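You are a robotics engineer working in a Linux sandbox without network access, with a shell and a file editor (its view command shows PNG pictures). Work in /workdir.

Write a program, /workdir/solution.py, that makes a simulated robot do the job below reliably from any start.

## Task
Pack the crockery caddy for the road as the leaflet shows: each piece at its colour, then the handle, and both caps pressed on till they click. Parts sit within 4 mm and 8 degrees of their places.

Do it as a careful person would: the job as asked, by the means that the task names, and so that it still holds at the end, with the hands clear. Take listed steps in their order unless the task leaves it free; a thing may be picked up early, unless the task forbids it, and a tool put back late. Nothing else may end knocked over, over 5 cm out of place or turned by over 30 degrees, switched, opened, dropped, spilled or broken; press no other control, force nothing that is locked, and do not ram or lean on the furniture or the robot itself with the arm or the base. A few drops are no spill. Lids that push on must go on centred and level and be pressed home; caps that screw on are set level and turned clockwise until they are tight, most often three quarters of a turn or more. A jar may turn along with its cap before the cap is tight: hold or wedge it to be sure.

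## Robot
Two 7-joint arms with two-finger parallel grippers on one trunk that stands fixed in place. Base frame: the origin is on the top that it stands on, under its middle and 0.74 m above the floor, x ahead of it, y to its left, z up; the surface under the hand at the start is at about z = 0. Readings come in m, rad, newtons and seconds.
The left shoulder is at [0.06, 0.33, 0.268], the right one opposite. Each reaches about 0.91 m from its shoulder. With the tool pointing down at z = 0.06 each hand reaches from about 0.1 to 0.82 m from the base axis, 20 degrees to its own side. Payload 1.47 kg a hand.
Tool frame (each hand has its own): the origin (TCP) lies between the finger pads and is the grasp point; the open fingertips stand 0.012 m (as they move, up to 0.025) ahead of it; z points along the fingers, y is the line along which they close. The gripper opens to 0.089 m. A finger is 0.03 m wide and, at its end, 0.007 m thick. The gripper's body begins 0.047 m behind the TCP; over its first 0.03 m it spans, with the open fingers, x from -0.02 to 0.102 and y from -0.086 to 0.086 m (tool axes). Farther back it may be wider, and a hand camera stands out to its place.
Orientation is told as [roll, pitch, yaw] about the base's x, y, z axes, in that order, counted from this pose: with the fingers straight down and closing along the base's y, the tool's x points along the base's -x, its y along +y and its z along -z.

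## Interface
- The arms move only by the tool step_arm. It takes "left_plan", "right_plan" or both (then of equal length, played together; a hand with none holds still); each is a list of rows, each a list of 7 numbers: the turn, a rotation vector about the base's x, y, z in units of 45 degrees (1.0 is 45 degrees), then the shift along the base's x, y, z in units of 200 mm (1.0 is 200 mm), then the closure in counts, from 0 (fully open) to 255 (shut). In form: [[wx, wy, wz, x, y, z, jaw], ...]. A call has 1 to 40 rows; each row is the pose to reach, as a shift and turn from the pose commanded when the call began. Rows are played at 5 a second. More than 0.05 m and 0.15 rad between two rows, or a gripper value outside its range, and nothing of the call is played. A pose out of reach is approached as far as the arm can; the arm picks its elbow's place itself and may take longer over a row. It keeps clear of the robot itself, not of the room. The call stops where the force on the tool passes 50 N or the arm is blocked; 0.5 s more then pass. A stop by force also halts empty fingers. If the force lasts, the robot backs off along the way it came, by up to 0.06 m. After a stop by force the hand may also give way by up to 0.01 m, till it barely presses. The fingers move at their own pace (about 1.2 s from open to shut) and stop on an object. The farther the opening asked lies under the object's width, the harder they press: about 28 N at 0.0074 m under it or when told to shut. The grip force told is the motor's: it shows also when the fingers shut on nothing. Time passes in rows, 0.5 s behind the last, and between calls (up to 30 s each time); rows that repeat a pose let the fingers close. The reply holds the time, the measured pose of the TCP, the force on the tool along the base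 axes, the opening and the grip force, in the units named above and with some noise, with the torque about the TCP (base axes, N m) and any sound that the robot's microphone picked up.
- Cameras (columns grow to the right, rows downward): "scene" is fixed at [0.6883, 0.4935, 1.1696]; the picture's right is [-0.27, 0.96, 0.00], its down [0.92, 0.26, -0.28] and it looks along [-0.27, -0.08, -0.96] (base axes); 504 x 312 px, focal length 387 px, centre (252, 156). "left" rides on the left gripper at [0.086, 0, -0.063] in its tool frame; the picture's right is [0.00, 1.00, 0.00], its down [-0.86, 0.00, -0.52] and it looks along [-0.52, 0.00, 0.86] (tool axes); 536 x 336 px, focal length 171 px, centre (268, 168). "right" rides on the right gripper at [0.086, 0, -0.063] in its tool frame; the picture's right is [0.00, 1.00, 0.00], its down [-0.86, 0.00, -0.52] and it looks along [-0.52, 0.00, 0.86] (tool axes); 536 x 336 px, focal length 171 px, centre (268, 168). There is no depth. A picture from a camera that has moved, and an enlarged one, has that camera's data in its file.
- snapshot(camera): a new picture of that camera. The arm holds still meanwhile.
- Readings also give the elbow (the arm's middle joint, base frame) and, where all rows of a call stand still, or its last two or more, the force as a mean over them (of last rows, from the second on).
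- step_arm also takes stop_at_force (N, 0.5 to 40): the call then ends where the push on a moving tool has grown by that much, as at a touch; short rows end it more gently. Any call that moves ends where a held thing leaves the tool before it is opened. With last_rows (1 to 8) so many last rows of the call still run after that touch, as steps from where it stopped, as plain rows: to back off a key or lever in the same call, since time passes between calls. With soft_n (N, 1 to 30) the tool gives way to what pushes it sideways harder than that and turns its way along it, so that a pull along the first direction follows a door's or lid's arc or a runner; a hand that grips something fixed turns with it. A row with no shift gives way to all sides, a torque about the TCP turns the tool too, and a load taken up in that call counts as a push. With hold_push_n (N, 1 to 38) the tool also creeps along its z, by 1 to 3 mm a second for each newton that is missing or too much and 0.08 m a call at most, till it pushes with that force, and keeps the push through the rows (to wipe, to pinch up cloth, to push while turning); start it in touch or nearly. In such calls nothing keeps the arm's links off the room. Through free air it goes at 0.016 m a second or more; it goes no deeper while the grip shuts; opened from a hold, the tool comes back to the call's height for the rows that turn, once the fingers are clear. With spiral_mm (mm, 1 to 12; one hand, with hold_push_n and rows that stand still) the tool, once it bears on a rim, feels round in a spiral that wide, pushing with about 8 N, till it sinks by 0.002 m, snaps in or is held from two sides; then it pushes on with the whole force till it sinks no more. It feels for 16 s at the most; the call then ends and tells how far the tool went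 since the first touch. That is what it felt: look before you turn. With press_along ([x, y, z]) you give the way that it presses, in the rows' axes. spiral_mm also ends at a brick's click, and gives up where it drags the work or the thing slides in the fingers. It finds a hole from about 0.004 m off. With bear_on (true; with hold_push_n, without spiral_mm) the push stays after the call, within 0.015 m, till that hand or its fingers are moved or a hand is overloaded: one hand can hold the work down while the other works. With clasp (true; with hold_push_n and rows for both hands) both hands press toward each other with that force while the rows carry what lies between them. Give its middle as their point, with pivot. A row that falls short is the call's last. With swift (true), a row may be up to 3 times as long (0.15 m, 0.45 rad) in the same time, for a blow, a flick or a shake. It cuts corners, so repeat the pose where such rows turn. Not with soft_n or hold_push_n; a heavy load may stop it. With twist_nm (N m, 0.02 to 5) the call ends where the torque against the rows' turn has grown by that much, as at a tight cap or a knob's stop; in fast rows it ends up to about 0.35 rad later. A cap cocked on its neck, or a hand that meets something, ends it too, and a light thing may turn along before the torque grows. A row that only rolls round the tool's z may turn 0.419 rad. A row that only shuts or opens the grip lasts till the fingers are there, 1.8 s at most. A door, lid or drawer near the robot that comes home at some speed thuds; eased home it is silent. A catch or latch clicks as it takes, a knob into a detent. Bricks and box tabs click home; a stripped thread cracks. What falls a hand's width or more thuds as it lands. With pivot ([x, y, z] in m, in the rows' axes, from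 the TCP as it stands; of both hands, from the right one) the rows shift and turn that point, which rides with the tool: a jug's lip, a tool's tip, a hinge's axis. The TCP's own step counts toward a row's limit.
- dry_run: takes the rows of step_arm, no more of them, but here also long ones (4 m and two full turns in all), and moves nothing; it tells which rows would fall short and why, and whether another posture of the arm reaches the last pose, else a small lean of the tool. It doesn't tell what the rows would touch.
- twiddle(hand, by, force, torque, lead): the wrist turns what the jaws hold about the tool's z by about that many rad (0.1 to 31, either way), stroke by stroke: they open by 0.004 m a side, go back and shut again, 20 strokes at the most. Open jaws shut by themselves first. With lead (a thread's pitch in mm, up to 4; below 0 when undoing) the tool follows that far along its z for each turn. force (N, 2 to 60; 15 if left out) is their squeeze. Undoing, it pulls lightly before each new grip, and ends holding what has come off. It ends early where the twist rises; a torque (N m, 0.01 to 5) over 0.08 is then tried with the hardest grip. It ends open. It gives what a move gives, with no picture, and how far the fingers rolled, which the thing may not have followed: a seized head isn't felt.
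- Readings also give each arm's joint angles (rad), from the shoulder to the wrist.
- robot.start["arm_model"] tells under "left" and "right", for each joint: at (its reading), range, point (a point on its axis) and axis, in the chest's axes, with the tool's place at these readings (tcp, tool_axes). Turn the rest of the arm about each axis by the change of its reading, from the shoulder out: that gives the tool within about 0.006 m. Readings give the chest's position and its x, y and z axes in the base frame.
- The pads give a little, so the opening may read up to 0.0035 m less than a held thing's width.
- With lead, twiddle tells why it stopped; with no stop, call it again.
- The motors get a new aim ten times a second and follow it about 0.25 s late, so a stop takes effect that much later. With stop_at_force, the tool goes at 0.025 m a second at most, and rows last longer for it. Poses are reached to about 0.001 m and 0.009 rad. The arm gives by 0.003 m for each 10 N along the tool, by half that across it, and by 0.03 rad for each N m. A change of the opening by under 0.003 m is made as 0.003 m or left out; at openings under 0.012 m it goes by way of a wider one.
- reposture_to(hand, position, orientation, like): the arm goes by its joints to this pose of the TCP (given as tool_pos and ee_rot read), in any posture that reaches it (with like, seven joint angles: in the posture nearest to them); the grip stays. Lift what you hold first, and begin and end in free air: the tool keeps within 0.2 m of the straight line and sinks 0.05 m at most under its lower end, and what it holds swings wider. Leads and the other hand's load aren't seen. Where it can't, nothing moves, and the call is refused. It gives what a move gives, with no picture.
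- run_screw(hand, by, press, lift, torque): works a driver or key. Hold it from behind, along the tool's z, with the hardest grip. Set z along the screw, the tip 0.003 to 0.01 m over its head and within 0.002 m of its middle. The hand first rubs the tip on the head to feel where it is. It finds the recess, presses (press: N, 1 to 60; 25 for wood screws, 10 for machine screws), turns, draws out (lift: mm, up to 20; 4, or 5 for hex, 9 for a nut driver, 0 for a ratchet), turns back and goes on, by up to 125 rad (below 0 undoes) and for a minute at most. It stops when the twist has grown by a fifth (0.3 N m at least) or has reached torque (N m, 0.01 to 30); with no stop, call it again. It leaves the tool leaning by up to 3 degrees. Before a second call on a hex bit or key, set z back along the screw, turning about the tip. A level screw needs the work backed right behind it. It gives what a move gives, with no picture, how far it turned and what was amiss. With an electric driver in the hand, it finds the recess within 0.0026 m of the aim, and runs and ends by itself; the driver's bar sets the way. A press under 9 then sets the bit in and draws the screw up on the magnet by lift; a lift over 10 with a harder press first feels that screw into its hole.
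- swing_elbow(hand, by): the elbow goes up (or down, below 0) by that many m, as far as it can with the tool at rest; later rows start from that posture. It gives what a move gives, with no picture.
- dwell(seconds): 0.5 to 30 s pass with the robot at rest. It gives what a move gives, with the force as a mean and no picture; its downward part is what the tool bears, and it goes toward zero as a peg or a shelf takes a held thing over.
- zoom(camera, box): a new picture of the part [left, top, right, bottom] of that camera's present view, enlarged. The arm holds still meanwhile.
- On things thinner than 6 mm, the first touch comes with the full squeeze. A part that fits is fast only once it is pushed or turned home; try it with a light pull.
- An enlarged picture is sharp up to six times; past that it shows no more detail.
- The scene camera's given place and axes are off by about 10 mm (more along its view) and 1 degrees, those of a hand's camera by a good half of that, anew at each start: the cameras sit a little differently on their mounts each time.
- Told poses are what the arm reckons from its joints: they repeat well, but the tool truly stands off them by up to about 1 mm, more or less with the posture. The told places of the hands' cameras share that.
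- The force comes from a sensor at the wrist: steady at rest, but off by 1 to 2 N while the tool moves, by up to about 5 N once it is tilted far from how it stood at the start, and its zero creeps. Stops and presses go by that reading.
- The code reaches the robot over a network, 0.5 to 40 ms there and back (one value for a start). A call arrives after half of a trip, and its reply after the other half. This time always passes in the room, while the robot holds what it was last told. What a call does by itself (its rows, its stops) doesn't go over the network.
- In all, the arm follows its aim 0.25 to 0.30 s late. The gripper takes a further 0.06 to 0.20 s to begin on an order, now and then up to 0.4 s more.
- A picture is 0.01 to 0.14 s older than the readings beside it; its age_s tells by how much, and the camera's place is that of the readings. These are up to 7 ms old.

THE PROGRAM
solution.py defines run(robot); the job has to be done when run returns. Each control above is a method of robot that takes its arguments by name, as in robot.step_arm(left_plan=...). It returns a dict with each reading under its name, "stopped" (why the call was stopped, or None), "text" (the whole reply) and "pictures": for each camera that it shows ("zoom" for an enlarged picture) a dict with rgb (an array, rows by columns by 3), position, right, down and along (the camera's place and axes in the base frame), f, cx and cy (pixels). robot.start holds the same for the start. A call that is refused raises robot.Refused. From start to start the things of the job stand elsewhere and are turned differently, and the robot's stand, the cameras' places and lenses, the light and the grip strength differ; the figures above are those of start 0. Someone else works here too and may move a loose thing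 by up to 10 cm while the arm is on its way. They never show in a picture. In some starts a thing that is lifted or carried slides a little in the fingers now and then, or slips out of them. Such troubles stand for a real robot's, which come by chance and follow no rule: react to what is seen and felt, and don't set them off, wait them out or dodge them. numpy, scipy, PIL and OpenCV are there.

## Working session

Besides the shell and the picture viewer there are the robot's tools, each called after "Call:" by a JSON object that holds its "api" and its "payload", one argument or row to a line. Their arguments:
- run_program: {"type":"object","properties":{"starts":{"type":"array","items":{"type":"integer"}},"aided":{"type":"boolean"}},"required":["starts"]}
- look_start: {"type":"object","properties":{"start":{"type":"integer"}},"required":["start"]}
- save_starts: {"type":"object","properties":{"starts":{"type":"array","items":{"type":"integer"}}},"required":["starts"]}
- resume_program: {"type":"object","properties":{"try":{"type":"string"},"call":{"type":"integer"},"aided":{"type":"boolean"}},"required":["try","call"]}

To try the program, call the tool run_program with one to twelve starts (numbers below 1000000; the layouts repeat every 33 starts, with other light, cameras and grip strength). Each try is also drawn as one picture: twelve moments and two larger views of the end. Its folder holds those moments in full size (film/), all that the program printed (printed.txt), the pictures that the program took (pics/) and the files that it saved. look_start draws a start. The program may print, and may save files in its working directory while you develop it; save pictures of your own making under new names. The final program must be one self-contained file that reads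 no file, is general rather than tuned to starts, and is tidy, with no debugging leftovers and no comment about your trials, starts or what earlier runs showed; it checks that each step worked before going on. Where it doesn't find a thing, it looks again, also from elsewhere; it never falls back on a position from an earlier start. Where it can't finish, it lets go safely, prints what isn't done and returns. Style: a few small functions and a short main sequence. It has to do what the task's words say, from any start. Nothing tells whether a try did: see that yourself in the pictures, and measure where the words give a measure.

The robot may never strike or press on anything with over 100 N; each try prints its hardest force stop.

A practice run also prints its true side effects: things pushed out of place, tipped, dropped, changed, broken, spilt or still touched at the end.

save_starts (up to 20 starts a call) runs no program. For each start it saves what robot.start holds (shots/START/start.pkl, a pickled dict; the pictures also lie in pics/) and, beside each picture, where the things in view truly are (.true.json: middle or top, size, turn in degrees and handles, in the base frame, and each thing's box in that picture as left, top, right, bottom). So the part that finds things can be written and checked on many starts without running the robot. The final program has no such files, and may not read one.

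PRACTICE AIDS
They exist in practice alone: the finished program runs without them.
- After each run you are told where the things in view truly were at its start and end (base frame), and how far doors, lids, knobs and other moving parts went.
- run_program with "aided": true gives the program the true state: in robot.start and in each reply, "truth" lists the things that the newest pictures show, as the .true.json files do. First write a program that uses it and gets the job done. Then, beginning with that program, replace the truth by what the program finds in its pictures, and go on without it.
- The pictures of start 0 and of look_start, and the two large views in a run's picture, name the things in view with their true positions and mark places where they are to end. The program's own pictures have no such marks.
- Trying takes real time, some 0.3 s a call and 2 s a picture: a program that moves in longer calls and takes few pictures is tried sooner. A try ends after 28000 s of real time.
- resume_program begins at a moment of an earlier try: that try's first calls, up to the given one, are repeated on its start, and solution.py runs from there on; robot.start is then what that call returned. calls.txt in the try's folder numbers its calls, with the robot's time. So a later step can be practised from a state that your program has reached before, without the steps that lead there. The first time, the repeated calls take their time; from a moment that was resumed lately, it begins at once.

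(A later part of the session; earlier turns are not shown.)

Call:
{"api": "run_program", "payload": {
  "starts": [2,3,4,5,6,7,8,9,10,11],
  "aided": true
}}

```text
start 2: the program ran to its end; ended at 631 s after 495 calls; force stops 0; side effects: cad red egg is still touched; picture: runs/010_start2/film.png
truly, at the start (base frame, m): red picnic plate middle [0.226, 0.003, 0.089], turned 96.0 degrees; red picnic cup middle [0.268, 0.558, 0.043], turned 92.0 degrees; red egg cup middle [0.468, -0.103, 0.019], turned -129.0 degrees; red picnic spoon middle [0.214, 0.732, 0.073], turned -178.0 degrees; yellow picnic plate middle [0.233, -0.068, 0.089], turned 96.0 degrees; yellow picnic cup middle [0.446, 0.768, 0.043], turned 41.0 degrees; yellow egg cup middle [0.441, -0.002, 0.019], turned -68.0 degrees; yellow picnic spoon middle [0.139, 0.468, 0.073], turned -42.0 degrees; green picnic plate middle [0.223, 0.039, 0.089], turned 96.0 degrees; green picnic cup middle [0.521, 0.557, 0.043], turned 43.0 degrees; green egg cup middle [0.39, 0.077, 0.019], turned 103.0 degrees; green picnic spoon middle [0.396, 0.632, 0.073], turned 147.0 degrees; blue picnic plate middle [0.23, -0.033, 0.089], turned 96.0 degrees; blue picnic cup middle [0.353, 0.757, 0.043], turned -172.0 degrees; blue egg cup middle [0.339, -0.198, 0.019], turned -15.0 degrees; blue picnic spoon middle [0.204, 0.854, 0.073], turned -14.0 degrees
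truly, at the end (base frame, m): red picnic plate middle [0.271, 0.241, 0.092], turned 17.0 degrees; red picnic cup middle [0.221, 0.173, 0.051], turned 145.0 degrees; red egg cup middle [0.425, 0.163, 0.042], turned 56.0 degrees; red picnic spoon middle [0.214, 0.732, 0.073], turned -178.0 degrees; yellow picnic plate middle [0.271, 0.276, 0.092], turned 27.0 degrees; yellow picnic cup middle [0.296, 0.173, 0.051], turned -156.0 degrees; yellow egg cup middle [0.441, -0.002, 0.019], turned -68.0 degrees; yellow picnic spoon middle [0.139, 0.468, 0.073], turned -42.0 degrees; green picnic plate middle [0.274, 0.313, 0.092], turned 22.0 degrees; green picnic cup middle [0.298, 0.424, 0.051], turned 120.0 degrees; green egg cup middle [0.39, 0.077, 0.019], turned 103.0 degrees; green picnic spoon middle [0.396, 0.632, 0.073], turned 147.0 degrees; blue picnic plate middle [0.277, 0.348, 0.093], turned 16.0 degrees; blue picnic cup middle [0.224, 0.426, 0.051], turned 139.0 degrees; blue egg cup middle [0.339, -0.198, 0.019], turned -15.0 degrees; blue picnic spoon middle [0.204, 0.854, 0.073], turned -14.0 degrees
~~~~~^^^^^^^
  File "solution.py", line 989, in pack
    self.insert(thing)
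    ~~~~~~~~~~~^^^^^^^
  File "solution.py", line 966, in insert
    raise Trouble("it does not go into its place")
<run_path>.Trouble: it does not go into its place

During handling of the above exception, another exception occurred:

Traceback (most recent call last):
  File "solution.py", line 1057, in run
    _run(_Spy(robot))
    ~~~~^^^^^^^^^^^^^
  File "solution.py", line 1026, in run
    if "no room to take" not in str(trouble): cell.recover()
                                              ~~~~~~~~~~~~^^
  File "solution.py", line 1006, in recover
    raise Trouble("still held")
<run_path>.Trouble: still held

real s 1278 cpu s 62 calls 496

start 3: the program ran to its end; ended at 979 s after 693 calls; force stops 0; side effects: cad salt is still touched; picture: runs/010_start3/film.png
truly, at the start (base frame, m): red picnic plate middle [0.273, 0.038, 0.089], turned 99.0 degrees; red picnic cup middle [0.22, 0.809, 0.043], turned 1.0 degrees; red egg cup middle [0.509, -0.129, 0.019], turned 152.0 degrees; red picnic spoon middle [0.518, 0.469, 0.073], turned 109.0 degrees; yellow picnic plate middle [0.284, -0.033, 0.089], turned 99.0 degrees; yellow picnic cup middle [0.336, 0.59, 0.043], turned 51.0 degrees; yellow egg cup middle [0.472, 0.022, 0.019], turned 112.0 degrees; yellow picnic spoon middle [0.543, 0.661, 0.073], turned -143.0 degrees; green picnic plate middle [0.268, 0.074, 0.089], turned 99.0 degrees; green picnic cup middle [0.393, 0.789, 0.043], turned -40.0 degrees; green egg cup middle [0.282, -0.147, 0.019], turned 19.0 degrees; green picnic spoon middle [0.188, 0.558, 0.073], turned 111.0 degrees; blue picnic plate middle [0.279, 0.002, 0.089], turned 99.0 degrees; blue picnic cup middle [0.213, 0.698, 0.043], turned 22.0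 degrees; blue egg cup middle [0.475, -0.053, 0.019], turned 148.0 degrees; blue picnic spoon middle [0.327, 0.698, 0.073], turned -49.0 degrees
truly, at the end (base frame, m): red picnic plate middle [0.265, 0.237, 0.092], turned 152.0 degrees; red picnic cup middle [0.211, 0.17, 0.051], turned 152.0 degrees; red egg cup middle [0.416, 0.168, 0.027], turned 132.0 degrees; red picnic spoon middle [0.371, 0.24, 0.081], turned 91.0 degrees; yellow picnic plate middle [0.266, 0.273, 0.092], turned 149.0 degrees; yellow picnic cup middle [0.285, 0.17, 0.051], turned 46.0 degrees; yellow egg cup middle [0.357, 0.17, 0.027], turned 29.0 degrees; yellow picnic spoon middle [0.372, 0.276, 0.081], turned 90.0 degrees; green picnic plate middle [0.258, 0.309, 0.092], turned 27.0 degrees; green picnic cup middle [0.288, 0.42, 0.051], turned -113.0 degrees; green egg cup middle [0.359, 0.419, 0.027], turned 115.0 degrees; green picnic spoon middle [0.371, 0.312, 0.081], turned 91.0 degrees; blue picnic plate middle [0.264, 0.345, 0.092], turned 27.0 degrees; blue picnic cup middle [0.214, 0.422, 0.051], turned -42.0 degrees; blue egg cup middle [0.418, 0.419, 0.027], turned 126.0 degrees; blue picnic spoon middle [0.372, 0.348, 0.081], turned 90.0 degrees
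~~~~~^^^^^^^
  File "solution.py", line 989, in pack
    self.insert(thing)
    ~~~~~~~~~~~^^^^^^^
  File "solution.py", line 966, in insert
    raise Trouble("it does not go into its place")
<run_path>.Trouble: it does not go into its place

During handling of the above exception, another exception occurred:

Traceback (most recent call last):
  File "solution.py", line 1057, in run
    _run(_Spy(robot))
    ~~~~^^^^^^^^^^^^^
  File "solution.py", line 1026, in run
    if "no room to take" not in str(trouble): cell.recover()
                                              ~~~~~~~~~~~~^^
  File "solution.py", line 1006, in recover
    raise Trouble("still held")
<run_path>.Trouble: still held

real s 1952 cpu s 73 calls 694

start 4: the program ran to its end; ended at 782 s after 637 calls; force stops 0; side effects: cad red spoon is still touched; picture: runs/010_start4/film.png
truly, at the start (base frame, m): red picnic plate middle [0.251, -0.009, 0.089], turned 81.0 degrees; red picnic cup middle [0.203, 0.69, 0.043], turned 57.0 degrees; red egg cup middle [0.033, 0.114, 0.019], turned -14.0 degrees; red picnic spoon middle [0.345, 0.722, 0.073], turned -72.0 degrees; yellow picnic plate middle [0.24, -0.08, 0.089], turned 81.0 degrees; yellow picnic cup middle [0.462, 0.691, 0.043], turned 173.0 degrees; yellow egg cup middle [0.447, -0.178, 0.019], turned -124.0 degrees; yellow picnic spoon middle [0.461, 0.582, 0.073], turned 96.0 degrees; green picnic plate middle [0.256, 0.027, 0.089], turned 81.0 degrees; green picnic cup middle [0.289, 0.524, 0.043], turned 112.0 degrees; green egg cup middle [0.446, 0.035, 0.019], turned -26.0 degrees; green picnic spoon middle [0.003, 0.492, 0.073], turned -6.0 degrees; blue picnic plate middle [0.245, -0.045, 0.089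], turned 81.0 degrees; blue picnic cup middle [0.19, 0.588, 0.043], turned 53.0 degrees; blue egg cup middle [0.46, 0.163, 0.019], turned 157.0 degrees; blue picnic spoon middle [0.282, 0.795, 0.073], turned 59.0 degrees
truly, at the end (base frame, m): red picnic plate middle [0.231, 0.231, 0.092], turned 136.0 degrees; red picnic cup middle [0.173, 0.168, 0.051], turned 178.0 degrees; red egg cup middle [0.376, 0.154, 0.027], turned -91.0 degrees; red picnic spoon middle [0.33, 0.228, 0.131], turned 86.0 degrees; yellow picnic plate middle [0.229, 0.267, 0.093], turned 88.0 degrees; yellow picnic cup middle [0.247, 0.162, 0.051], turned 140.0 degrees; yellow egg cup middle [0.319, 0.157, 0.027], turned -147.0 degrees; yellow picnic spoon middle [0.461, 0.582, 0.073], turned 96.0 degrees; green picnic plate middle [0.234, 0.303, 0.093], turned 70.0 degrees; green picnic cup middle [0.265, 0.413, 0.051], turned 61.0 degrees; green egg cup middle [0.337, 0.407, 0.027], turned 27.0 degrees; green picnic spoon middle [0.003, 0.492, 0.073], turned -6.0 degrees; blue picnic plate middle [0.238, 0.338, 0.093], turned 110.0 degrees; blue picnic cup middle [0.191, 0.418, 0.051], turned 58.0 degrees; blue egg cup middle [0.394, 0.403, 0.027], turned -177.0 degrees; blue picnic spoon middle [0.282, 0.795, 0.073], turned 59.0 degrees
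~~~~~^^^^^^^
  File "solution.py", line 989, in pack
    self.insert(thing)
    ~~~~~~~~~~~^^^^^^^
  File "solution.py", line 966, in insert
    raise Trouble("it does not go into its place")
<run_path>.Trouble: it does not go into its place

During handling of the above exception, another exception occurred:

Traceback (most recent call last):
  File "solution.py", line 1057, in run
    _run(_Spy(robot))
    ~~~~^^^^^^^^^^^^^
  File "solution.py", line 1026, in run
    if "no room to take" not in str(trouble): cell.recover()
                                              ~~~~~~~~~~~~^^
  File "solution.py", line 1006, in recover
    raise Trouble("still held")
<run_path>.Trouble: still held

real s 1451 cpu s 77 calls 638

start 5: the program ran to its end; ended at 665 s after 508 calls; force stops 0; side effects: cad red spoon is still touched; picture: runs/010_start5/film.png
truly, at the start (base frame, m): red picnic plate middle [0.165, 0.007, 0.089], turned 108.0 degrees; red picnic cup middle [0.239, 0.698, 0.043], turned -106.0 degrees; red egg cup middle [0.355, -0.008, 0.019], turned -32.0 degrees; red picnic spoon middle [0.333, 0.503, 0.073], turned 49.0 degrees; yellow picnic plate middle [0.186, -0.062, 0.089], turned 108.0 degrees; yellow picnic cup middle [0.251, 0.519, 0.043], turned 18.0 degrees; yellow egg cup middle [0.406, -0.118, 0.019], turned -140.0 degrees; yellow picnic spoon middle [0.404, 0.741, 0.073], turned -171.0 degrees; green picnic plate middle [0.154, 0.041, 0.089], turned 108.0 degrees; green picnic cup middle [0.335, 0.64, 0.043], turned -18.0 degrees; green egg cup middle [0.432, 0.003, 0.019], turned 27.0 degrees; green picnic spoon middle [0.337, 0.556, 0.073], turned -148.0 degrees; blue picnic plate middle [0.175, -0.027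, 0.089], turned 108.0 degrees; blue picnic cup middle [0.489, 0.779, 0.043], turned 124.0 degrees; blue egg cup middle [0.433, 0.078, 0.019], turned 180.0 degrees; blue picnic spoon middle [0.324, 0.761, 0.073], turned 98.0 degrees
truly, at the end (base frame, m): red picnic plate middle [0.262, 0.241, 0.092], turned 27.0 degrees; red picnic cup middle [0.216, 0.173, 0.051], turned -11.0 degrees; red egg cup middle [0.42, 0.173, 0.027], turned -75.0 degrees; red picnic spoon middle [0.37, 0.245, 0.134], turned 90.0 degrees; yellow picnic plate middle [0.265, 0.277, 0.092], turned 27.0 degrees; yellow picnic cup middle [0.29, 0.173, 0.051], turned -143.0 degrees; yellow egg cup middle [0.363, 0.174, 0.027], turned -52.0 degrees; yellow picnic spoon middle [0.404, 0.741, 0.073], turned -171.0 degrees; green picnic plate middle [0.262, 0.313, 0.092], turned 27.0 degrees; green picnic cup middle [0.335, 0.64, 0.043], turned -18.0 degrees; green egg cup middle [0.364, 0.425, 0.027], turned 118.0 degrees; green picnic spoon middle [0.337, 0.556, 0.073], turned -148.0 degrees; blue picnic plate middle [0.265, 0.35, 0.092], turned 18.0 degrees; blue picnic cup middle [0.217, 0.426, 0.051], turned -94.0 degrees; blue egg cup middle [0.422, 0.424, 0.027], turned -76.0 degrees; blue picnic spoon middle [0.324, 0.761, 0.073], turned 98.0 degrees
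~~~~~^^^^^^^
  File "solution.py", line 989, in pack
    self.insert(thing)
    ~~~~~~~~~~~^^^^^^^
  File "solution.py", line 966, in insert
    raise Trouble("it does not go into its place")
<run_path>.Trouble: it does not go into its place

During handling of the above exception, another exception occurred:

Traceback (most recent call last):
  File "solution.py", line 1057, in run
    _run(_Spy(robot))
    ~~~~^^^^^^^^^^^^^
  File "solution.py", line 1026, in run
    if "no room to take" not in str(trouble): cell.recover()
                                              ~~~~~~~~~~~~^^
  File "solution.py", line 1006, in recover
    raise Trouble("still held")
<run_path>.Trouble: still held

real s 1233 cpu s 65 calls 509

start 6: the program ran to its end; ended at 1089 s after 889 calls; force stops 1, the hardest at 50 N; side effects: none; picture: runs/010_start6/film.png
truly, at the start (base frame, m): red picnic plate middle [0.282, 0.009, 0.089], turned 77.0 degrees; red picnic cup middle [0.183, 0.619, 0.043], turned -4.0 degrees; red egg cup middle [0.507, 0.009, 0.019], turned -52.0 degrees; red picnic spoon middle [0.333, 0.728, 0.073], turned 156.0 degrees; yellow picnic plate middle [0.267, -0.061, 0.089], turned 77.0 degrees; yellow picnic cup middle [0.335, 0.542, 0.043], turned -159.0 degrees; yellow egg cup middle [0.394, -0.209, 0.019], turned -153.0 degrees; yellow picnic spoon middle [0.528, 0.534, 0.073], turned -63.0 degrees; green picnic plate middle [0.29, 0.045, 0.089], turned 77.0 degrees; green picnic cup middle [0.275, 0.655, 0.043], turned 118.0 degrees; green egg cup middle [0.436, -0.142, 0.019], turned -8.0 degrees; green picnic spoon middle [0.252, 0.521, 0.073], turned -86.0 degrees; blue picnic plate middle [0.274, -0.026, 0.089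], turned 77.0 degrees; blue picnic cup middle [0.338, 0.814, 0.043], turned -128.0 degrees; blue egg cup middle [0.431, 0.027, 0.019], turned 85.0 degrees; blue picnic spoon middle [0.2, 0.711, 0.073], turned 132.0 degrees
truly, at the end (base frame, m): red picnic plate middle [0.263, 0.242, 0.093], turned 37.0 degrees; red picnic cup middle [0.218, 0.175, 0.051], turned -89.0 degrees; red egg cup middle [0.423, 0.175, 0.027], turned -57.0 degrees; red picnic spoon middle [0.378, 0.246, 0.081], turned 89.0 degrees; yellow picnic plate middle [0.267, 0.278, 0.093], turned 75.0 degrees; yellow picnic cup middle [0.293, 0.175, 0.051], turned 150.0 degrees; yellow egg cup middle [0.365, 0.176, 0.027], turned -32.0 degrees; yellow picnic spoon middle [0.378, 0.283, 0.081], turned 90.0 degrees; green picnic plate middle [0.263, 0.314, 0.092], turned 24.0 degrees; green picnic cup middle [0.294, 0.425, 0.051], turned -157.0 degrees; green egg cup middle [0.364, 0.426, 0.027], turned -3.0 degrees; green picnic spoon middle [0.378, 0.319, 0.081], turned 91.0 degrees; blue picnic plate middle [0.265, 0.35, 0.092], turned 28.0 degrees; blue picnic cup middle [0.219, 0.425, 0.051], turned -125.0 degrees; blue egg cup middle [0.421, 0.425, 0.027], turned 106.0 degrees; blue picnic spoon middle [0.378, 0.354, 0.081], turned 89.0 degrees
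not done: []
real s 1975 cpu s 87 calls 890

start 7: the program ran to its end; ended at 814 s after 588 calls; force stops 0; side effects: cad yellow spoon is still touched; picture: runs/010_start7/film.png
truly, at the start (base frame, m): red picnic plate middle [0.292, -0.014, 0.089], turned 76.0 degrees; red picnic cup middle [0.218, 0.615, 0.043], turned 79.0 degrees; red egg cup middle [0.461, -0.124, 0.019], turned 112.0 degrees; red picnic spoon middle [0.498, 0.72, 0.073], turned 52.0 degrees; yellow picnic plate middle [0.275, -0.084, 0.089], turned 76.0 degrees; yellow picnic cup middle [0.326, 0.621, 0.043], turned 46.0 degrees; yellow egg cup middle [0.269, -0.206, 0.019], turned 62.0 degrees; yellow picnic spoon middle [0.154, 0.522, 0.073], turned 40.0 degrees; green picnic plate middle [0.301, 0.021, 0.089], turned 76.0 degrees; green picnic cup middle [0.256, 0.492, 0.043], turned 71.0 degrees; green egg cup middle [0.498, -0.048, 0.019], turned 67.0 degrees; green picnic spoon middle [0.309, 0.751, 0.073], turned 156.0 degrees; blue picnic plate middle [0.284, -0.049, 0.089], turned 76.0 degrees; blue picnic cup middle [0.165, 0.742, 0.043], turned 144.0 degrees; blue egg cup middle [0.385, -0.254, 0.019], turned -23.0 degrees; blue picnic spoon middle [0.359, 0.75, 0.073], turned -50.0 degrees
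truly, at the end (base frame, m): red picnic plate middle [0.273, 0.188, 0.092], turned 142.0 degrees; red picnic cup middle [0.219, 0.122, 0.051], turned 164.0 degrees; red egg cup middle [0.424, 0.12, 0.027], turned -163.0 degrees; red picnic spoon middle [0.378, 0.192, 0.081], turned 91.0 degrees; yellow picnic plate middle [0.273, 0.225, 0.092], turned 152.0 degrees; yellow picnic cup middle [0.293, 0.121, 0.051], turned 43.0 degrees; yellow egg cup middle [0.366, 0.12, 0.027], turned 26.0 degrees; yellow picnic spoon middle [0.377, 0.229, 0.131], turned 92.0 degrees; green picnic plate middle [0.273, 0.261, 0.092], turned 152.0 degrees; green picnic cup middle [0.295, 0.372, 0.051], turned 77.0 degrees; green egg cup middle [0.367, 0.371, 0.027], turned 63.0 degrees; green picnic spoon middle [0.309, 0.751, 0.073], turned 156.0 degrees; blue picnic plate middle [0.265, 0.297, 0.092], turned 27.0 degrees; blue picnic cup middle [0.22, 0.373, 0.051], turned 80.0 degrees; blue egg cup middle [0.425, 0.37, 0.027], turned -61.0 degrees; blue picnic spoon middle [0.359, 0.75, 0.073], turned -50.0 degrees
~~~~~^^^^^^^
  File "solution.py", line 989, in pack
    self.insert(thing)
    ~~~~~~~~~~~^^^^^^^
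  File "solution.py", line 966, in insert
    raise Trouble("it does not go into its place")
<run_path>.Trouble: it does not go into its place

During handling of the above exception, another exception occurred:

Traceback (most recent call last):
  File "solution.py", line 1057, in run
    _run(_Spy(robot))
    ~~~~^^^^^^^^^^^^^
  File "solution.py", line 1026, in run
    if "no room to take" not in str(trouble): cell.recover()
                                              ~~~~~~~~~~~~^^
  File "solution.py", line 1006, in recover
    raise Trouble("still held")
<run_path>.Trouble: still held

real s 1572 cpu s 68 calls 589

start 8: the program ran to its end; ended at 134 s after 114 calls; force stops 0; side effects: cad red plate is still touched; picture: runs/010_start8/film.png
truly, at the start (base frame, m): red picnic plate middle [0.291, 0.051, 0.089], turned 88.0 degrees; red picnic cup middle [0.222, 0.645, 0.043], turned -57.0 degrees; red egg cup middle [0.49, 0.144, 0.019], turned -178.0 degrees; red picnic spoon middle [0.181, 0.499, 0.073], turned 149.0 degrees; yellow picnic plate middle [0.288, -0.021, 0.089], turned 88.0 degrees; yellow picnic cup middle [0.339, 0.626, 0.043], turned -10.0 degrees; yellow egg cup middle [0.371, -0.219, 0.019], turned 83.0 degrees; yellow picnic spoon middle [0.457, 0.673, 0.073], turned 156.0 degrees; green picnic plate middle [0.292, 0.087, 0.089], turned 88.0 degrees; green picnic cup middle [0.3, 0.539, 0.043], turned 80.0 degrees; green egg cup middle [0.426, -0.117, 0.019], turned 47.0 degrees; green picnic spoon middle [0.345, 0.709, 0.073], turned 5.0 degrees; blue picnic plate middle [0.289, 0.015, 0.089], turned 88.0 degrees; blue picnic cup middle [0.25, 0.841, 0.043], turned -165.0 degrees; blue egg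 cup middle [0.441, -0.045, 0.019], turned 106.0 degrees; blue picnic spoon middle [0.468, 0.753, 0.073], turned -8.0 degrees
truly, at the end (base frame, m): red picnic plate middle [0.254, 0.246, 0.148], turned -170.0 degrees; red picnic cup middle [0.222, 0.645, 0.043], turned -57.0 degrees; red egg cup middle [0.49, 0.144, 0.019], turned -178.0 degrees; red picnic spoon middle [0.181, 0.499, 0.073], turned 149.0 degrees; yellow picnic plate middle [0.288, -0.021, 0.089], turned 88.0 degrees; yellow picnic cup middle [0.339, 0.626, 0.043], turned -10.0 degrees; yellow egg cup middle [0.371, -0.219, 0.019], turned 83.0 degrees; yellow picnic spoon middle [0.457, 0.673, 0.073], turned 156.0 degrees; green picnic plate middle [0.292, 0.087, 0.089], turned 88.0 degrees; green picnic cup middle [0.3, 0.539, 0.043], turned 80.0 degrees; green egg cup middle [0.426, -0.117, 0.019], turned 47.0 degrees; green picnic spoon middle [0.345, 0.709, 0.073], turned 5.0 degrees; blue picnic plate middle [0.289, 0.015, 0.089], turned 88.0 degrees; blue picnic cup middle [0.25, 0.841, 0.043], turned -165.0 degrees; blue egg cup middle [0.441, -0.045, 0.019], turned 106.0 degrees; blue picnic spoon middle [0.468, 0.753, 0.073], turned -8.0 degrees
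~~~~~^^^^^^^
  File "solution.py", line 989, in pack
    self.insert(thing)
    ~~~~~~~~~~~^^^^^^^
  File "solution.py", line 966, in insert
    raise Trouble("it does not go into its place")
<run_path>.Trouble: it does not go into its place

During handling of the above exception, another exception occurred:

Traceback (most recent call last):
  File "solution.py", line 1057, in run
    _run(_Spy(robot))
    ~~~~^^^^^^^^^^^^^
  File "solution.py", line 1026, in run
    if "no room to take" not in str(trouble): cell.recover()
                                              ~~~~~~~~~~~~^^
  File "solution.py", line 1006, in recover
    raise Trouble("still held")
<run_path>.Trouble: still held

real s 304 cpu s 27 calls 115

start 9: the program ran to its end; ended at 779 s after 600 calls; force stops 0; side effects: cad green spoon is still touched; picture: runs/010_start9/film.png
truly, at the start (base frame, m): red picnic plate middle [0.186, -0.024, 0.089], turned 77.0 degrees; red picnic cup middle [0.352, 0.76, 0.043], turned -95.0 degrees; red egg cup middle [0.501, 0.115, 0.019], turned -163.0 degrees; red picnic spoon middle [0.492, 0.532, 0.073], turned -157.0 degrees; yellow picnic plate middle [0.17, -0.094, 0.089], turned 77.0 degrees; yellow picnic cup middle [0.342, 0.602, 0.043], turned 37.0 degrees; yellow egg cup middle [0.465, -0.139, 0.019], turned -78.0 degrees; yellow picnic spoon middle [0.496, 0.667, 0.073], turned 86.0 degrees; green picnic plate middle [0.194, 0.011, 0.089], turned 77.0 degrees; green picnic cup middle [0.217, 0.579, 0.043], turned -80.0 degrees; green egg cup middle [0.406, 0.062, 0.019], turned 173.0 degrees; green picnic spoon middle [0.475, 0.775, 0.073], turned -31.0 degrees; blue picnic plate middle [0.178, -0.059,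 0.089], turned 77.0 degrees; blue picnic cup middle [0.213, 0.78, 0.043], turned -153.0 degrees; blue egg cup middle [0.502, 0.012, 0.019], turned 70.0 degrees; blue picnic spoon middle [0.507, 0.603, 0.073], turned -166.0 degrees
truly, at the end (base frame, m): red picnic plate middle [0.274, 0.241, 0.092], turned 146.0 degrees; red picnic cup middle [0.22, 0.175, 0.051], turned 28.0 degrees; red egg cup middle [0.425, 0.174, 0.027], turned 171.0 degrees; red picnic spoon middle [0.379, 0.245, 0.081], turned 91.0 degrees; yellow picnic plate middle [0.268, 0.279, 0.093], turned 129.0 degrees; yellow picnic cup middle [0.295, 0.175, 0.051], turned -54.0 degrees; yellow egg cup middle [0.367, 0.174, 0.027], turned 41.0 degrees; yellow picnic spoon middle [0.38, 0.281, 0.081], turned 90.0 degrees; green picnic plate middle [0.27, 0.313, 0.093], turned 62.0 degrees; green picnic cup middle [0.295, 0.425, 0.051], turned -128.0 degrees; green egg cup middle [0.366, 0.424, 0.027], turned -98.0 degrees; green picnic spoon middle [0.379, 0.317, 0.131], turned 91.0 degrees; blue picnic plate middle [0.267, 0.349, 0.092], turned 9.0 degrees; blue picnic cup middle [0.219, 0.425, 0.051], turned -30.0 degrees; blue egg cup middle [0.424, 0.425, 0.027], turned 131.0 degrees; blue picnic spoon middle [0.507, 0.603, 0.073], turned -166.0 degrees
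~~~~~^^^^^^^
  File "solution.py", line 989, in pack
    self.insert(thing)
    ~~~~~~~~~~~^^^^^^^
  File "solution.py", line 966, in insert
    raise Trouble("it does not go into its place")
<run_path>.Trouble: it does not go into its place

During handling of the above exception, another exception occurred:

Traceback (most recent call last):
  File "solution.py", line 1057, in run
    _run(_Spy(robot))
    ~~~~^^^^^^^^^^^^^
  File "solution.py", line 1026, in run
    if "no room to take" not in str(trouble): cell.recover()
                                              ~~~~~~~~~~~~^^
  File "solution.py", line 1006, in recover
    raise Trouble("still held")
<run_path>.Trouble: still held

real s 1460 cpu s 68 calls 601

start 10: the program ran to its end; ended at 365 s after 273 calls; force stops 0; side effects: cad blue cup is still touched; picture: runs/010_start10/film.png
truly, at the start (base frame, m): red picnic plate middle [0.246, -0.027, 0.089], turned 98.0 degrees; red picnic cup middle [0.21, 0.626, 0.043], turned -109.0 degrees; red egg cup middle [0.461, -0.162, 0.019], turned -109.0 degrees; red picnic spoon middle [0.508, 0.64, 0.073], turned -56.0 degrees; yellow picnic plate middle [0.255, -0.098, 0.089], turned 98.0 degrees; yellow picnic cup middle [0.298, 0.478, 0.043], turned 149.0 degrees; yellow egg cup middle [0.434, -0.001, 0.019], turned -5.0 degrees; yellow picnic spoon middle [0.412, 0.7, 0.073], turned -61.0 degrees; green picnic plate middle [0.241, 0.009, 0.089], turned 98.0 degrees; green picnic cup middle [0.196, 0.509, 0.043], turned -153.0 degrees; green egg cup middle [0.29, -0.244, 0.019], turned -105.0 degrees; green picnic spoon middle [0.247, 0.701, 0.073], turned 119.0 degrees; blue picnic plate middle [0.25, -0.063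, 0.089], turned 98.0 degrees; blue picnic cup middle [0.347, 0.586, 0.043], turned -71.0 degrees; blue egg cup middle [0.419, -0.09, 0.019], turned 162.0 degrees; blue picnic spoon middle [0.503, 0.419, 0.073], turned -171.0 degrees
truly, at the end (base frame, m): red picnic plate middle [0.262, 0.187, 0.092], turned 21.0 degrees; red picnic cup middle [0.216, 0.12, 0.051], turned -44.0 degrees; red egg cup middle [0.461, -0.162, 0.019], turned -109.0 degrees; red picnic spoon middle [0.508, 0.64, 0.073], turned -56.0 degrees; yellow picnic plate middle [0.266, 0.223, 0.093], turned 79.0 degrees; yellow picnic cup middle [0.298, 0.478, 0.043], turned 149.0 degrees; yellow egg cup middle [0.434, -0.001, 0.019], turned -5.0 degrees; yellow picnic spoon middle [0.412, 0.7, 0.073], turned -61.0 degrees; green picnic plate middle [0.262, 0.259, 0.092], turned 27.0 degrees; green picnic cup middle [0.196, 0.509, 0.043], turned -153.0 degrees; green egg cup middle [0.29, -0.244, 0.019], turned -105.0 degrees; green picnic spoon middle [0.247, 0.701, 0.073], turned 119.0 degrees; blue picnic plate middle [0.262, 0.295, 0.092], turned 31.0 degrees; blue picnic cup middle [0.275, 0.547, 0.263], turned -122.0 degrees; blue egg cup middle [0.419, -0.09, 0.019], turned 162.0 degrees; blue picnic spoon middle [0.503, 0.419, 0.073], turned -171.0 degrees
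File "solution.py", line 940, in carry
    self.travel(way.posture)
    ~~~~~~~~~~~^^^^^^^^^^^^^
  File "solution.py", line 786, in travel
    raise Trouble("the arm was stopped on its way")
<run_path>.Trouble: the arm was stopped on its way

During handling of the above exception, another exception occurred:

Traceback (most recent call last):
  File "solution.py", line 1057, in run
    _run(_Spy(robot))
    ~~~~^^^^^^^^^^^^^
  File "solution.py", line 1026, in run
    if "no room to take" not in str(trouble): cell.recover()
                                              ~~~~~~~~~~~~^^
  File "solution.py", line 1006, in recover
    raise Trouble("still held")
<run_path>.Trouble: still held

real s 745 cpu s 38 calls 274

start 11: the program ran to its end; ended at 759 s after 556 calls; force stops 0; side effects: cad red spoon is still touched; picture: runs/010_start11/film.png
truly, at the start (base frame, m): red picnic plate middle [0.2, -0.008, 0.089], turned 69.0 degrees; red picnic cup middle [0.205, 0.647, 0.043], turned -124.0 degrees; red egg cup middle [0.497, 0.022, 0.019], turned 172.0 degrees; red picnic spoon middle [0.505, 0.7, 0.073], turned -8.0 degrees; yellow picnic plate middle [0.173, -0.075, 0.089], turned 69.0 degrees; yellow picnic cup middle [0.328, 0.763, 0.043], turned 32.0 degrees; yellow egg cup middle [0.496, -0.174, 0.019], turned -141.0 degrees; yellow picnic spoon middle [0.256, 0.507, 0.073], turned 20.0 degrees; green picnic plate middle [0.213, 0.025, 0.089], turned 69.0 degrees; green egg cup middle [0.282, -0.209, 0.019], turned 163.0 degrees; green picnic spoon middle [0.491, 0.497, 0.073], turned 113.0 degrees; blue picnic plate middle [0.187, -0.042, 0.089], turned 69.0 degrees; blue picnic cup middle [0.305, 0.649, 0.043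], turned -24.0 degrees; blue egg cup middle [0.351, 0.009, 0.019], turned 88.0 degrees; blue picnic spoon middle [0.272, 0.561, 0.073], turned 2.0 degrees; salt pot middle [0.244, 0.777, 0.031], turned 45.0 degrees
truly, at the end (base frame, m): red picnic plate middle [0.272, 0.238, 0.092], turned 152.0 degrees; red picnic cup middle [0.219, 0.171, 0.051], turned -4.0 degrees; red egg cup middle [0.423, 0.17, 0.027], turned -107.0 degrees; red picnic spoon middle [0.374, 0.242, 0.134], turned 90.0 degrees; yellow picnic plate middle [0.271, 0.274, 0.092], turned 152.0 degrees; yellow picnic cup middle [0.292, 0.172, 0.051], turned -43.0 degrees; yellow egg cup middle [0.365, 0.17, 0.027], turned 8.0 degrees; yellow picnic spoon middle [0.256, 0.507, 0.073], turned 20.0 degrees; green picnic plate middle [0.271, 0.31, 0.092], turned 152.0 degrees; green picnic cup middle [0.294, 0.421, 0.051], turned -16.0 degrees; green egg cup middle [0.365, 0.421, 0.027], turned 126.0 degrees; green picnic spoon middle [0.491, 0.497, 0.073], turned 113.0 degrees; blue picnic plate middle [0.273, 0.346, 0.092], turned 142.0 degrees; blue picnic cup middle [0.219, 0.423, 0.051], turned 43.0 degrees; blue egg cup middle [0.424, 0.421, 0.027], turned 106.0 degrees; blue picnic spoon middle [0.272, 0.561, 0.073], turned 2.0 degrees
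~~~~~^^^^^^^
  File "solution.py", line 989, in pack
    self.insert(thing)
    ~~~~~~~~~~~^^^^^^^
  File "solution.py", line 966, in insert
    raise Trouble("it does not go into its place")
<run_path>.Trouble: it does not go into its place

During handling of the above exception, another exception occurred:

Traceback (most recent call last):
  File "solution.py", line 1057, in run
    _run(_Spy(robot))
    ~~~~^^^^^^^^^^^^^
  File "solution.py", line 1026, in run
    if "no room to take" not in str(trouble): cell.recover()
                                              ~~~~~~~~~~~~^^
  File "solution.py", line 1006, in recover
    raise Trouble("still held")
<run_path>.Trouble: still held

real s 1455 cpu s 66 calls 557
```

```bash
cd /workdir && ls && wc -l src/*.py && cat src/a_geometry.py src/b_shapes.py
```

```text
ba.py
build.sh
caddy_fit.pkl
cal16.pkl
devlib.py
e1.py
e2.py
e3.py
fit2.py
fit3.py
fit4.py
fit5.py
fit6.py
fit7.py
fit8.py
fit9.py
fit_caddy.py
kin.py
kin_test.py
lab.py
mont.py
pics
rect.py
replay.py
runs
sh.py
shots
showlog.py
solution.py
src
start0
t.py
t2.py
t3.py
t4.py
v
vis.py
   94 src/a_geometry.py
  176 src/b_shapes.py
  125 src/c_arm.py
  222 src/d_vision.py
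   35 src/dev.py
  122 src/e_plan.py
  289 src/f_cell.py
   18 src/x_survey.py
 1081 total
"""Packs the crockery caddy: plates, cups, egg cups, spoons, salt pot, handle and two caps.

Things are found by fitting their outlines to the hand cameras' pictures. Grasps and paths are
chosen against a model of all that stands on the table. Lengths are in m, angles in rad, and a
pose is a 4 x 4 matrix in the base frame.
"""
from dataclasses import dataclass
from functools import cache

import cv2
import numpy as np
from numpy.linalg import inv, norm
from scipy.spatial import ConvexHull
from scipy.spatial.transform import Rotation


class Trouble(Exception):
    """A step did not work."""


# ---------------------------------------------------------------- geometry

def frame(at=(0, 0, 0), turn=(0, 0, 0)):
    """The pose (or poses) with this origin and rotation vector."""
    at, turn = np.broadcast_arrays(np.array(at, float), np.array(turn, float))
    pose = np.tile(np.eye(4), at.shape[:-1] + (1, 1))
    pose[..., :3, :3] = Rotation.from_rotvec(turn.reshape(-1, 3).copy()).as_matrix().reshape(at.shape + (3,))
    pose[..., :3, 3] = at
    return pose


def spin(axis, angles):
    return frame(turn=np.multiply.outer(angles, np.eye(3)["xyz".index(axis)]))


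def lifted(pose, height):
    return frame(np.multiply.outer(height, (0, 0, 1))) @ pose


def apply(pose, points):
    return points @ pose[..., :3, :3].swapaxes(-1, -2) + pose[..., None, :3, 3]


def offset(start, end):
    """The shift and the turn, along the base's axes, that lead from one pose to another."""
    turn = Rotation.from_matrix(end[..., :3, :3] @ start[..., :3, :3].swapaxes(-1, -2))
    return end[..., :3, 3] - start[..., :3, 3], turn.as_rotvec()


def moved(pose, shift, turn):
    result = frame(turn=turn) @ pose
    result[..., :3, 3] = pose[..., :3, 3] + shift
    return result


def box(xs, ys, zs):
    return np.stack(np.meshgrid(xs, ys, zs, indexing="ij"), -1).reshape(-1, 3).astype(float)


def lathe(*profile, at=(0, 0), n=60):
    """Points on the circles (radius, height) round an upright axis."""
    a = np.arange(n) * 2 * np.pi / n
    return np.vstack([np.c_[at[0] + r * np.cos(a), at[1] + r * np.sin(a), np.full(n, z)] for r, z in profile])


def solid(points):
    """The convex hull of the points, as planes: its faces and bevels on its edges."""
    bevels = np.delete(box(*[(-1, 0, 1)] * 3), 13, 0)
    normals = np.r_[ConvexHull(points).equations[:, :3], bevels / norm(bevels, axis=1, keepdims=True)]
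    normals = np.unique(normals.round(6), axis=0)
    return np.c_[normals, -(points @ normals.T).max(0)]


def column(radius, bottom, top, at=(0, 0)):
    return solid(lathe((radius * 1.02, bottom), (radius * 1.02, top), at=at, n=12))


def gap(planes, points):
    """How far the points lie outside a solid."""
    return (points @ planes[:, :3].T + planes[:, 3]).max(-1)


def hidden(solids, eye, points):
    """Which of the points lie behind one of the solids, seen from the eye."""
    result = np.zeros(len(points), bool)
    rays = points - eye
    reach = 1 - .003 / norm(rays, axis=1)
    for planes in solids:
        rate = rays @ planes[:, :3].T + 1e-12
        cross = -(planes[:, :3] @ eye + planes[:, 3]) / rate
        enter = np.where(rate < 0, cross, 0).max(1)
        result |= enter < np.minimum(np.where(rate > 0, cross, 1).min(1), reach)
    return result


# ---------------------------------------------------------------- the things of the job

COLOURS = ("red", "yellow", "green", "blue")
LANES = {colour: (k - 1.5) * .036 for k, colour in enumerate(COLOURS)}
CUP_RINGS = dict(red=(-.049, -.125), blue=(-.049, .125), yellow=(.025, -.125), green=(.025, .125))
EGG_RINGS = dict(red=(.155, -.125), yellow=(.097, -.125), green=(.097, .125), blue=(.155, .125))
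SALT_RING, POSTS = (.157, 0), ((-.012, -.084), (-.012, .084))
FLOOR, SHOULDER, PIN_TIP = .008, .182, .206
ROUND, YAWS = (spin("z", np.arange(n) * 2 * np.pi / n) for n in (24, 36))
UPRIGHT, LEANS = ROUND[:1], tuple(np.arange(-5, 6) * .17)
STANDING = (.03, .03, 1e-5, 1e-5, 1e-5, .5)


@dataclass
class Shape:
    """How a kind of thing looks and what room it takes, in its own frame."""
    outlines: list          # (points, colour): convex features whose edges show in a picture
    solids: list            # convex bodies
    marks: list             # (points, colour, weight): where a colour speaks for or against the thing
    rests: np.ndarray       # the attitudes in which it is looked for
    alike: np.ndarray = None    # the turns that leave it as it is
    doubts: np.ndarray = None   # the turns that only leave its first outline as it is
    slack: tuple = STANDING     # how far a fit may shift and turn it

    @property
    def points(self):
        return np.vstack([points for points, _ in self.outlines])

    @property
    def middle(self):
        return (self.points.min(0, keepdims=True) + self.points.max(0)) / 2


@dataclass
class Grip:
    """How a kind of thing is taken: the fingers close along its x and may lean about the pivot."""
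    pivot: tuple
    bite: float             # how far the fingertips go past the pivot
    width: float
    opening: float
    leans: tuple = LEANS
    sides: tuple = (0,)     # the turns about z from which the hand may come
    slope: float = 0        # of the faces that the fingers close on

    @property
    def loose(self):
        """The opening that lets it go."""
        return max(self.width + .007, .014)


@dataclass(eq=False)
class Thing:
    name: str
    shape: Shape
    grip: Grip = None
    seat: np.ndarray = None     # its place, in the caddy's frame
    entry: float = 0            # how far above its place it first meets the caddy
    pose: np.ndarray = None
    packed: bool = False

    @property
    def points(self):
        return apply(self.pose, self.shape.points)

    def solids(self):
        return [planes @ inv(self.pose) for planes in self.shape.solids]


def vessel(colour, *profile, rim=True):
    """A round thing with this outer profile, from the foot to the top."""
    (foot, _), (radius, height) = profile[0], max(profile)
    height = profile[-1][1]
    outlines = [(lathe(*profile), colour)] + rim * [(lathe(profile[-1]), colour)]
    marks = [(lathe((.6 * foot, .3 * height), (.7 * radius, .9 * height), n=8), colour, 1),
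             (lathe((foot + .01, 0), (radius + .008, height), n=8), colour, -1)]
    return Shape(outlines, [column(radius, 0, height)], marks, UPRIGHT, ROUND)


def on_edge(points):
    """Points laid out round z, stood up round x."""
    return points[:, (2, 1, 0)]


def plate(colour):
    rim, upper = on_edge(lathe((.085, .007), (.085, .004), n=120)), on_edge(lathe((.079, .005), n=24))
    upper = upper[upper[:, 2] > .03]
    solids = [solid(on_edge(lathe(*faces, n=16))) for faces in [((.086, .007), (.086, .004)), ((.069, .004), (.059, -.007))]]
    return Shape([(rim, colour)], solids, [(upper, colour, 1), (upper * (1, 1.2, 1.2), colour, -1)],
                 rests=lifted(YAWS[:18] @ spin("y", -.06), .089), alike=UPRIGHT,
                 slack=(.03, .03, .0002, 1e-5, .001, .5))


def spoon(colour):
    stem = vessel(colour, (.0057, 0), (.0057, .076), rim=False)
    bowl = on_edge(lathe(*[(k, .0034 - .0074 * (1 - k * k)) for k in (1, .8, .55, .2)], n=40))
    bowl = bowl * (1, .016, .0243) + (0, 0, .1215)
    marks = [(box([0], [0], np.linspace(.01, .07, 7)), colour, 1), (lathe((.014, .02), (.014, .06), n=8), colour, -1)]
    return Shape(stem.outlines + [(bowl, "any")],
                 [column(.006, 0, .1), solid(box((-.004, .004), (-.016, .016), (.097, .146)))],
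                 marks, UPRIGHT, UPRIGHT, doubts=ROUND, slack=(.03, .03, .002, 1e-5, 1e-5, .5))


def salt_pot():
    lid = (.0171, .048), (.0171, .055), (.0132, .061)
    outlines = [(lathe(*profile), "any") for profile in (lid, lid[2:], ((.017, 0), lid[0]))]
    marks = [(lathe((.007, .061), n=6), "grey", 1), (lathe((.03, .061), (.03, 0), n=8), "grey", -1)]
    return Shape(outlines, [column(.017, 0, .062)], marks, UPRIGHT, ROUND)


def handle():
    bar, arch = box((-.0129, .0129), (-.1, .1), (0, .012)), lathe((.0058, -.04), (.0058, .04))[:, (0, 2, 1)] + (0, 0, .044)
    holes = [(lathe((.0052, .012), at=(0, y)), "black") for y in (-.084, .084)]
    marks = [(box([0], np.linspace(-.04, .04, 7), [.044]), "black", 1), (box((-.014, .014), (-.03, .03), [.044]), "black", -1),
             (box((-.006, .006), (-.095, -.07, .07, .095), [.012]), "wood", 1)]
    return Shape([(bar, "wood"), (arch, "black")] + holes,
                 [solid(bar), solid(box((-.006, .006), (-.058, .058), (0, .05)))], marks, YAWS[:18], ROUND[::12])


def caddy():
    rings = ([(at, .0318, .0335, colour) for colour, at in CUP_RINGS.items()]
             + [(at, .0206, .0175, colour) for colour, at in EGG_RINGS.items()] + [(SALT_RING, .0212, .022, "white")])
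    outlines = [(lathe((r, z), at=at), colour) for at, r, z, colour in rings]
    for colour, y in LANES.items():
        for xs, z in [((.1228, .1288), .0523), ((.0833, .086), .0582), ((-.086, -.0833), .0582)]:
            outlines.append((box(xs, (y - .011, y + .011), [z]), colour))
    solids = [solid(box(*spans)) for spans in [((-.087, .182), (-.165, .165), (0, FLOOR)),
                                               ((-.086, .086), (-.072, .072), (0, .058)),
                                               ((.086, .132), (-.072, .072), (0, .052))]]
    solids += [column(r - .002, 0, z - .001, at) for at, r, z, _ in rings]
    solids += [column(r, 0, z, at) for at in POSTS for r, z in [(.007, SHOULDER), (.0045, PIN_TIP)]]
    marks = [(lathe((r - .002, z), at=at, n=10), colour, 1) for at, r, z, colour in rings[:8]]
    marks.append((box(np.linspace(-.07, .16, 5), np.linspace(-.07, .07, 4), [.03]), "grey", 3))
    return Shape(outlines, solids, marks, YAWS)


def stand():
    body = box((-.022, .022), (-.072, .072), (0, .047))
    marks = [(box((-.015, .015), np.linspace(-.066, .066, 7), [.047]), "white", 1),
             (box((-.035, .035), np.linspace(-.085, .085, 7), [.047]), "white", -1)]
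    return Shape([(body, "any"), (body[1::2], "white")], [solid(body)], marks, YAWS[:18])


def leaflet():
    lean = spin("y", -np.pi / 6)
    face = apply(lean, box([0], (-.2126, .2126), (0, .33)))
    marks = [(apply(lean, box([0], np.linspace(-w, w, 9), zs)), "paper", weight)
             for w, zs, weight in [(.2, (.012, .16, .32), 1), (.24, (.345,), -.5)]]
    marks += [(apply(lean, box([0], (-.23, .23), np.linspace(.02, .3, 5))), "paper", -.5),
              (box([.015], np.linspace(-.2, .2, 9), [0]), "paper", -.5)]
    return Shape([(face, "any")], [solid(np.r_[face, face * (1, 1, 0)])], marks, YAWS)


RACK = Shape([], [solid(box((-.073, .073), (-.087, .087), (0, .056)))], [], UPRIGHT)


def steps():
    """The leaflet's steps in their order, each with the things that it packs."""
    def seat(x, y, z=FLOOR, yaw=0):
        return frame((x, y, z), (0, 0, yaw))

    return [
        [Thing(c + " plate", plate(c), Grip((.0052, 0, .0815), .005, .003, .02, LEANS[1:-1], (0, np.pi), .05), seat(0, y, FLOOR + .085, np.pi / 2), .052)
         for c, y in LANES.items()],
        [Thing(c + " cup", vessel(c, (.0257, 0), (.0301, .085)), Grip((0, 0, .082), .013, .06, .08), seat(*at), .027)
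         for c, at in CUP_RINGS.items()],
        [Thing(c + " egg cup", vessel(c, (.0158, 0), (.0211, .031), (.0211, .038)), Grip((0, 0, .032), .01, .042, .06), seat(*at), .011)
         for c, at in EGG_RINGS.items()],
        [Thing(c + " spoon", spoon(c), Grip((0, 0, .1215), .007, .007, .03, sides=(0, np.pi)), seat(.11, y, yaw=np.pi / 2), .046)
         for c, y in LANES.items()],
        [Thing("salt pot", salt_pot(), Grip((0, 0, .047), .012, .034, .054), seat(*SALT_RING), .016)],
        [Thing("handle", handle(), Grip((0, 0, .044), .012, .0114, .035), seat(POSTS[0][0], 0, SHOULDER), .025)],
        [Thing(side + " cap", vessel("black", (.0114, 0), (.0114, .015), (.0095, .0173), rim=False), Grip((0, 0, .011), .006, .0228, .042),
               seat(*at, SHOULDER + .012), .013) for side, at in zip(("right", "left"), POSTS)],
    ]
```

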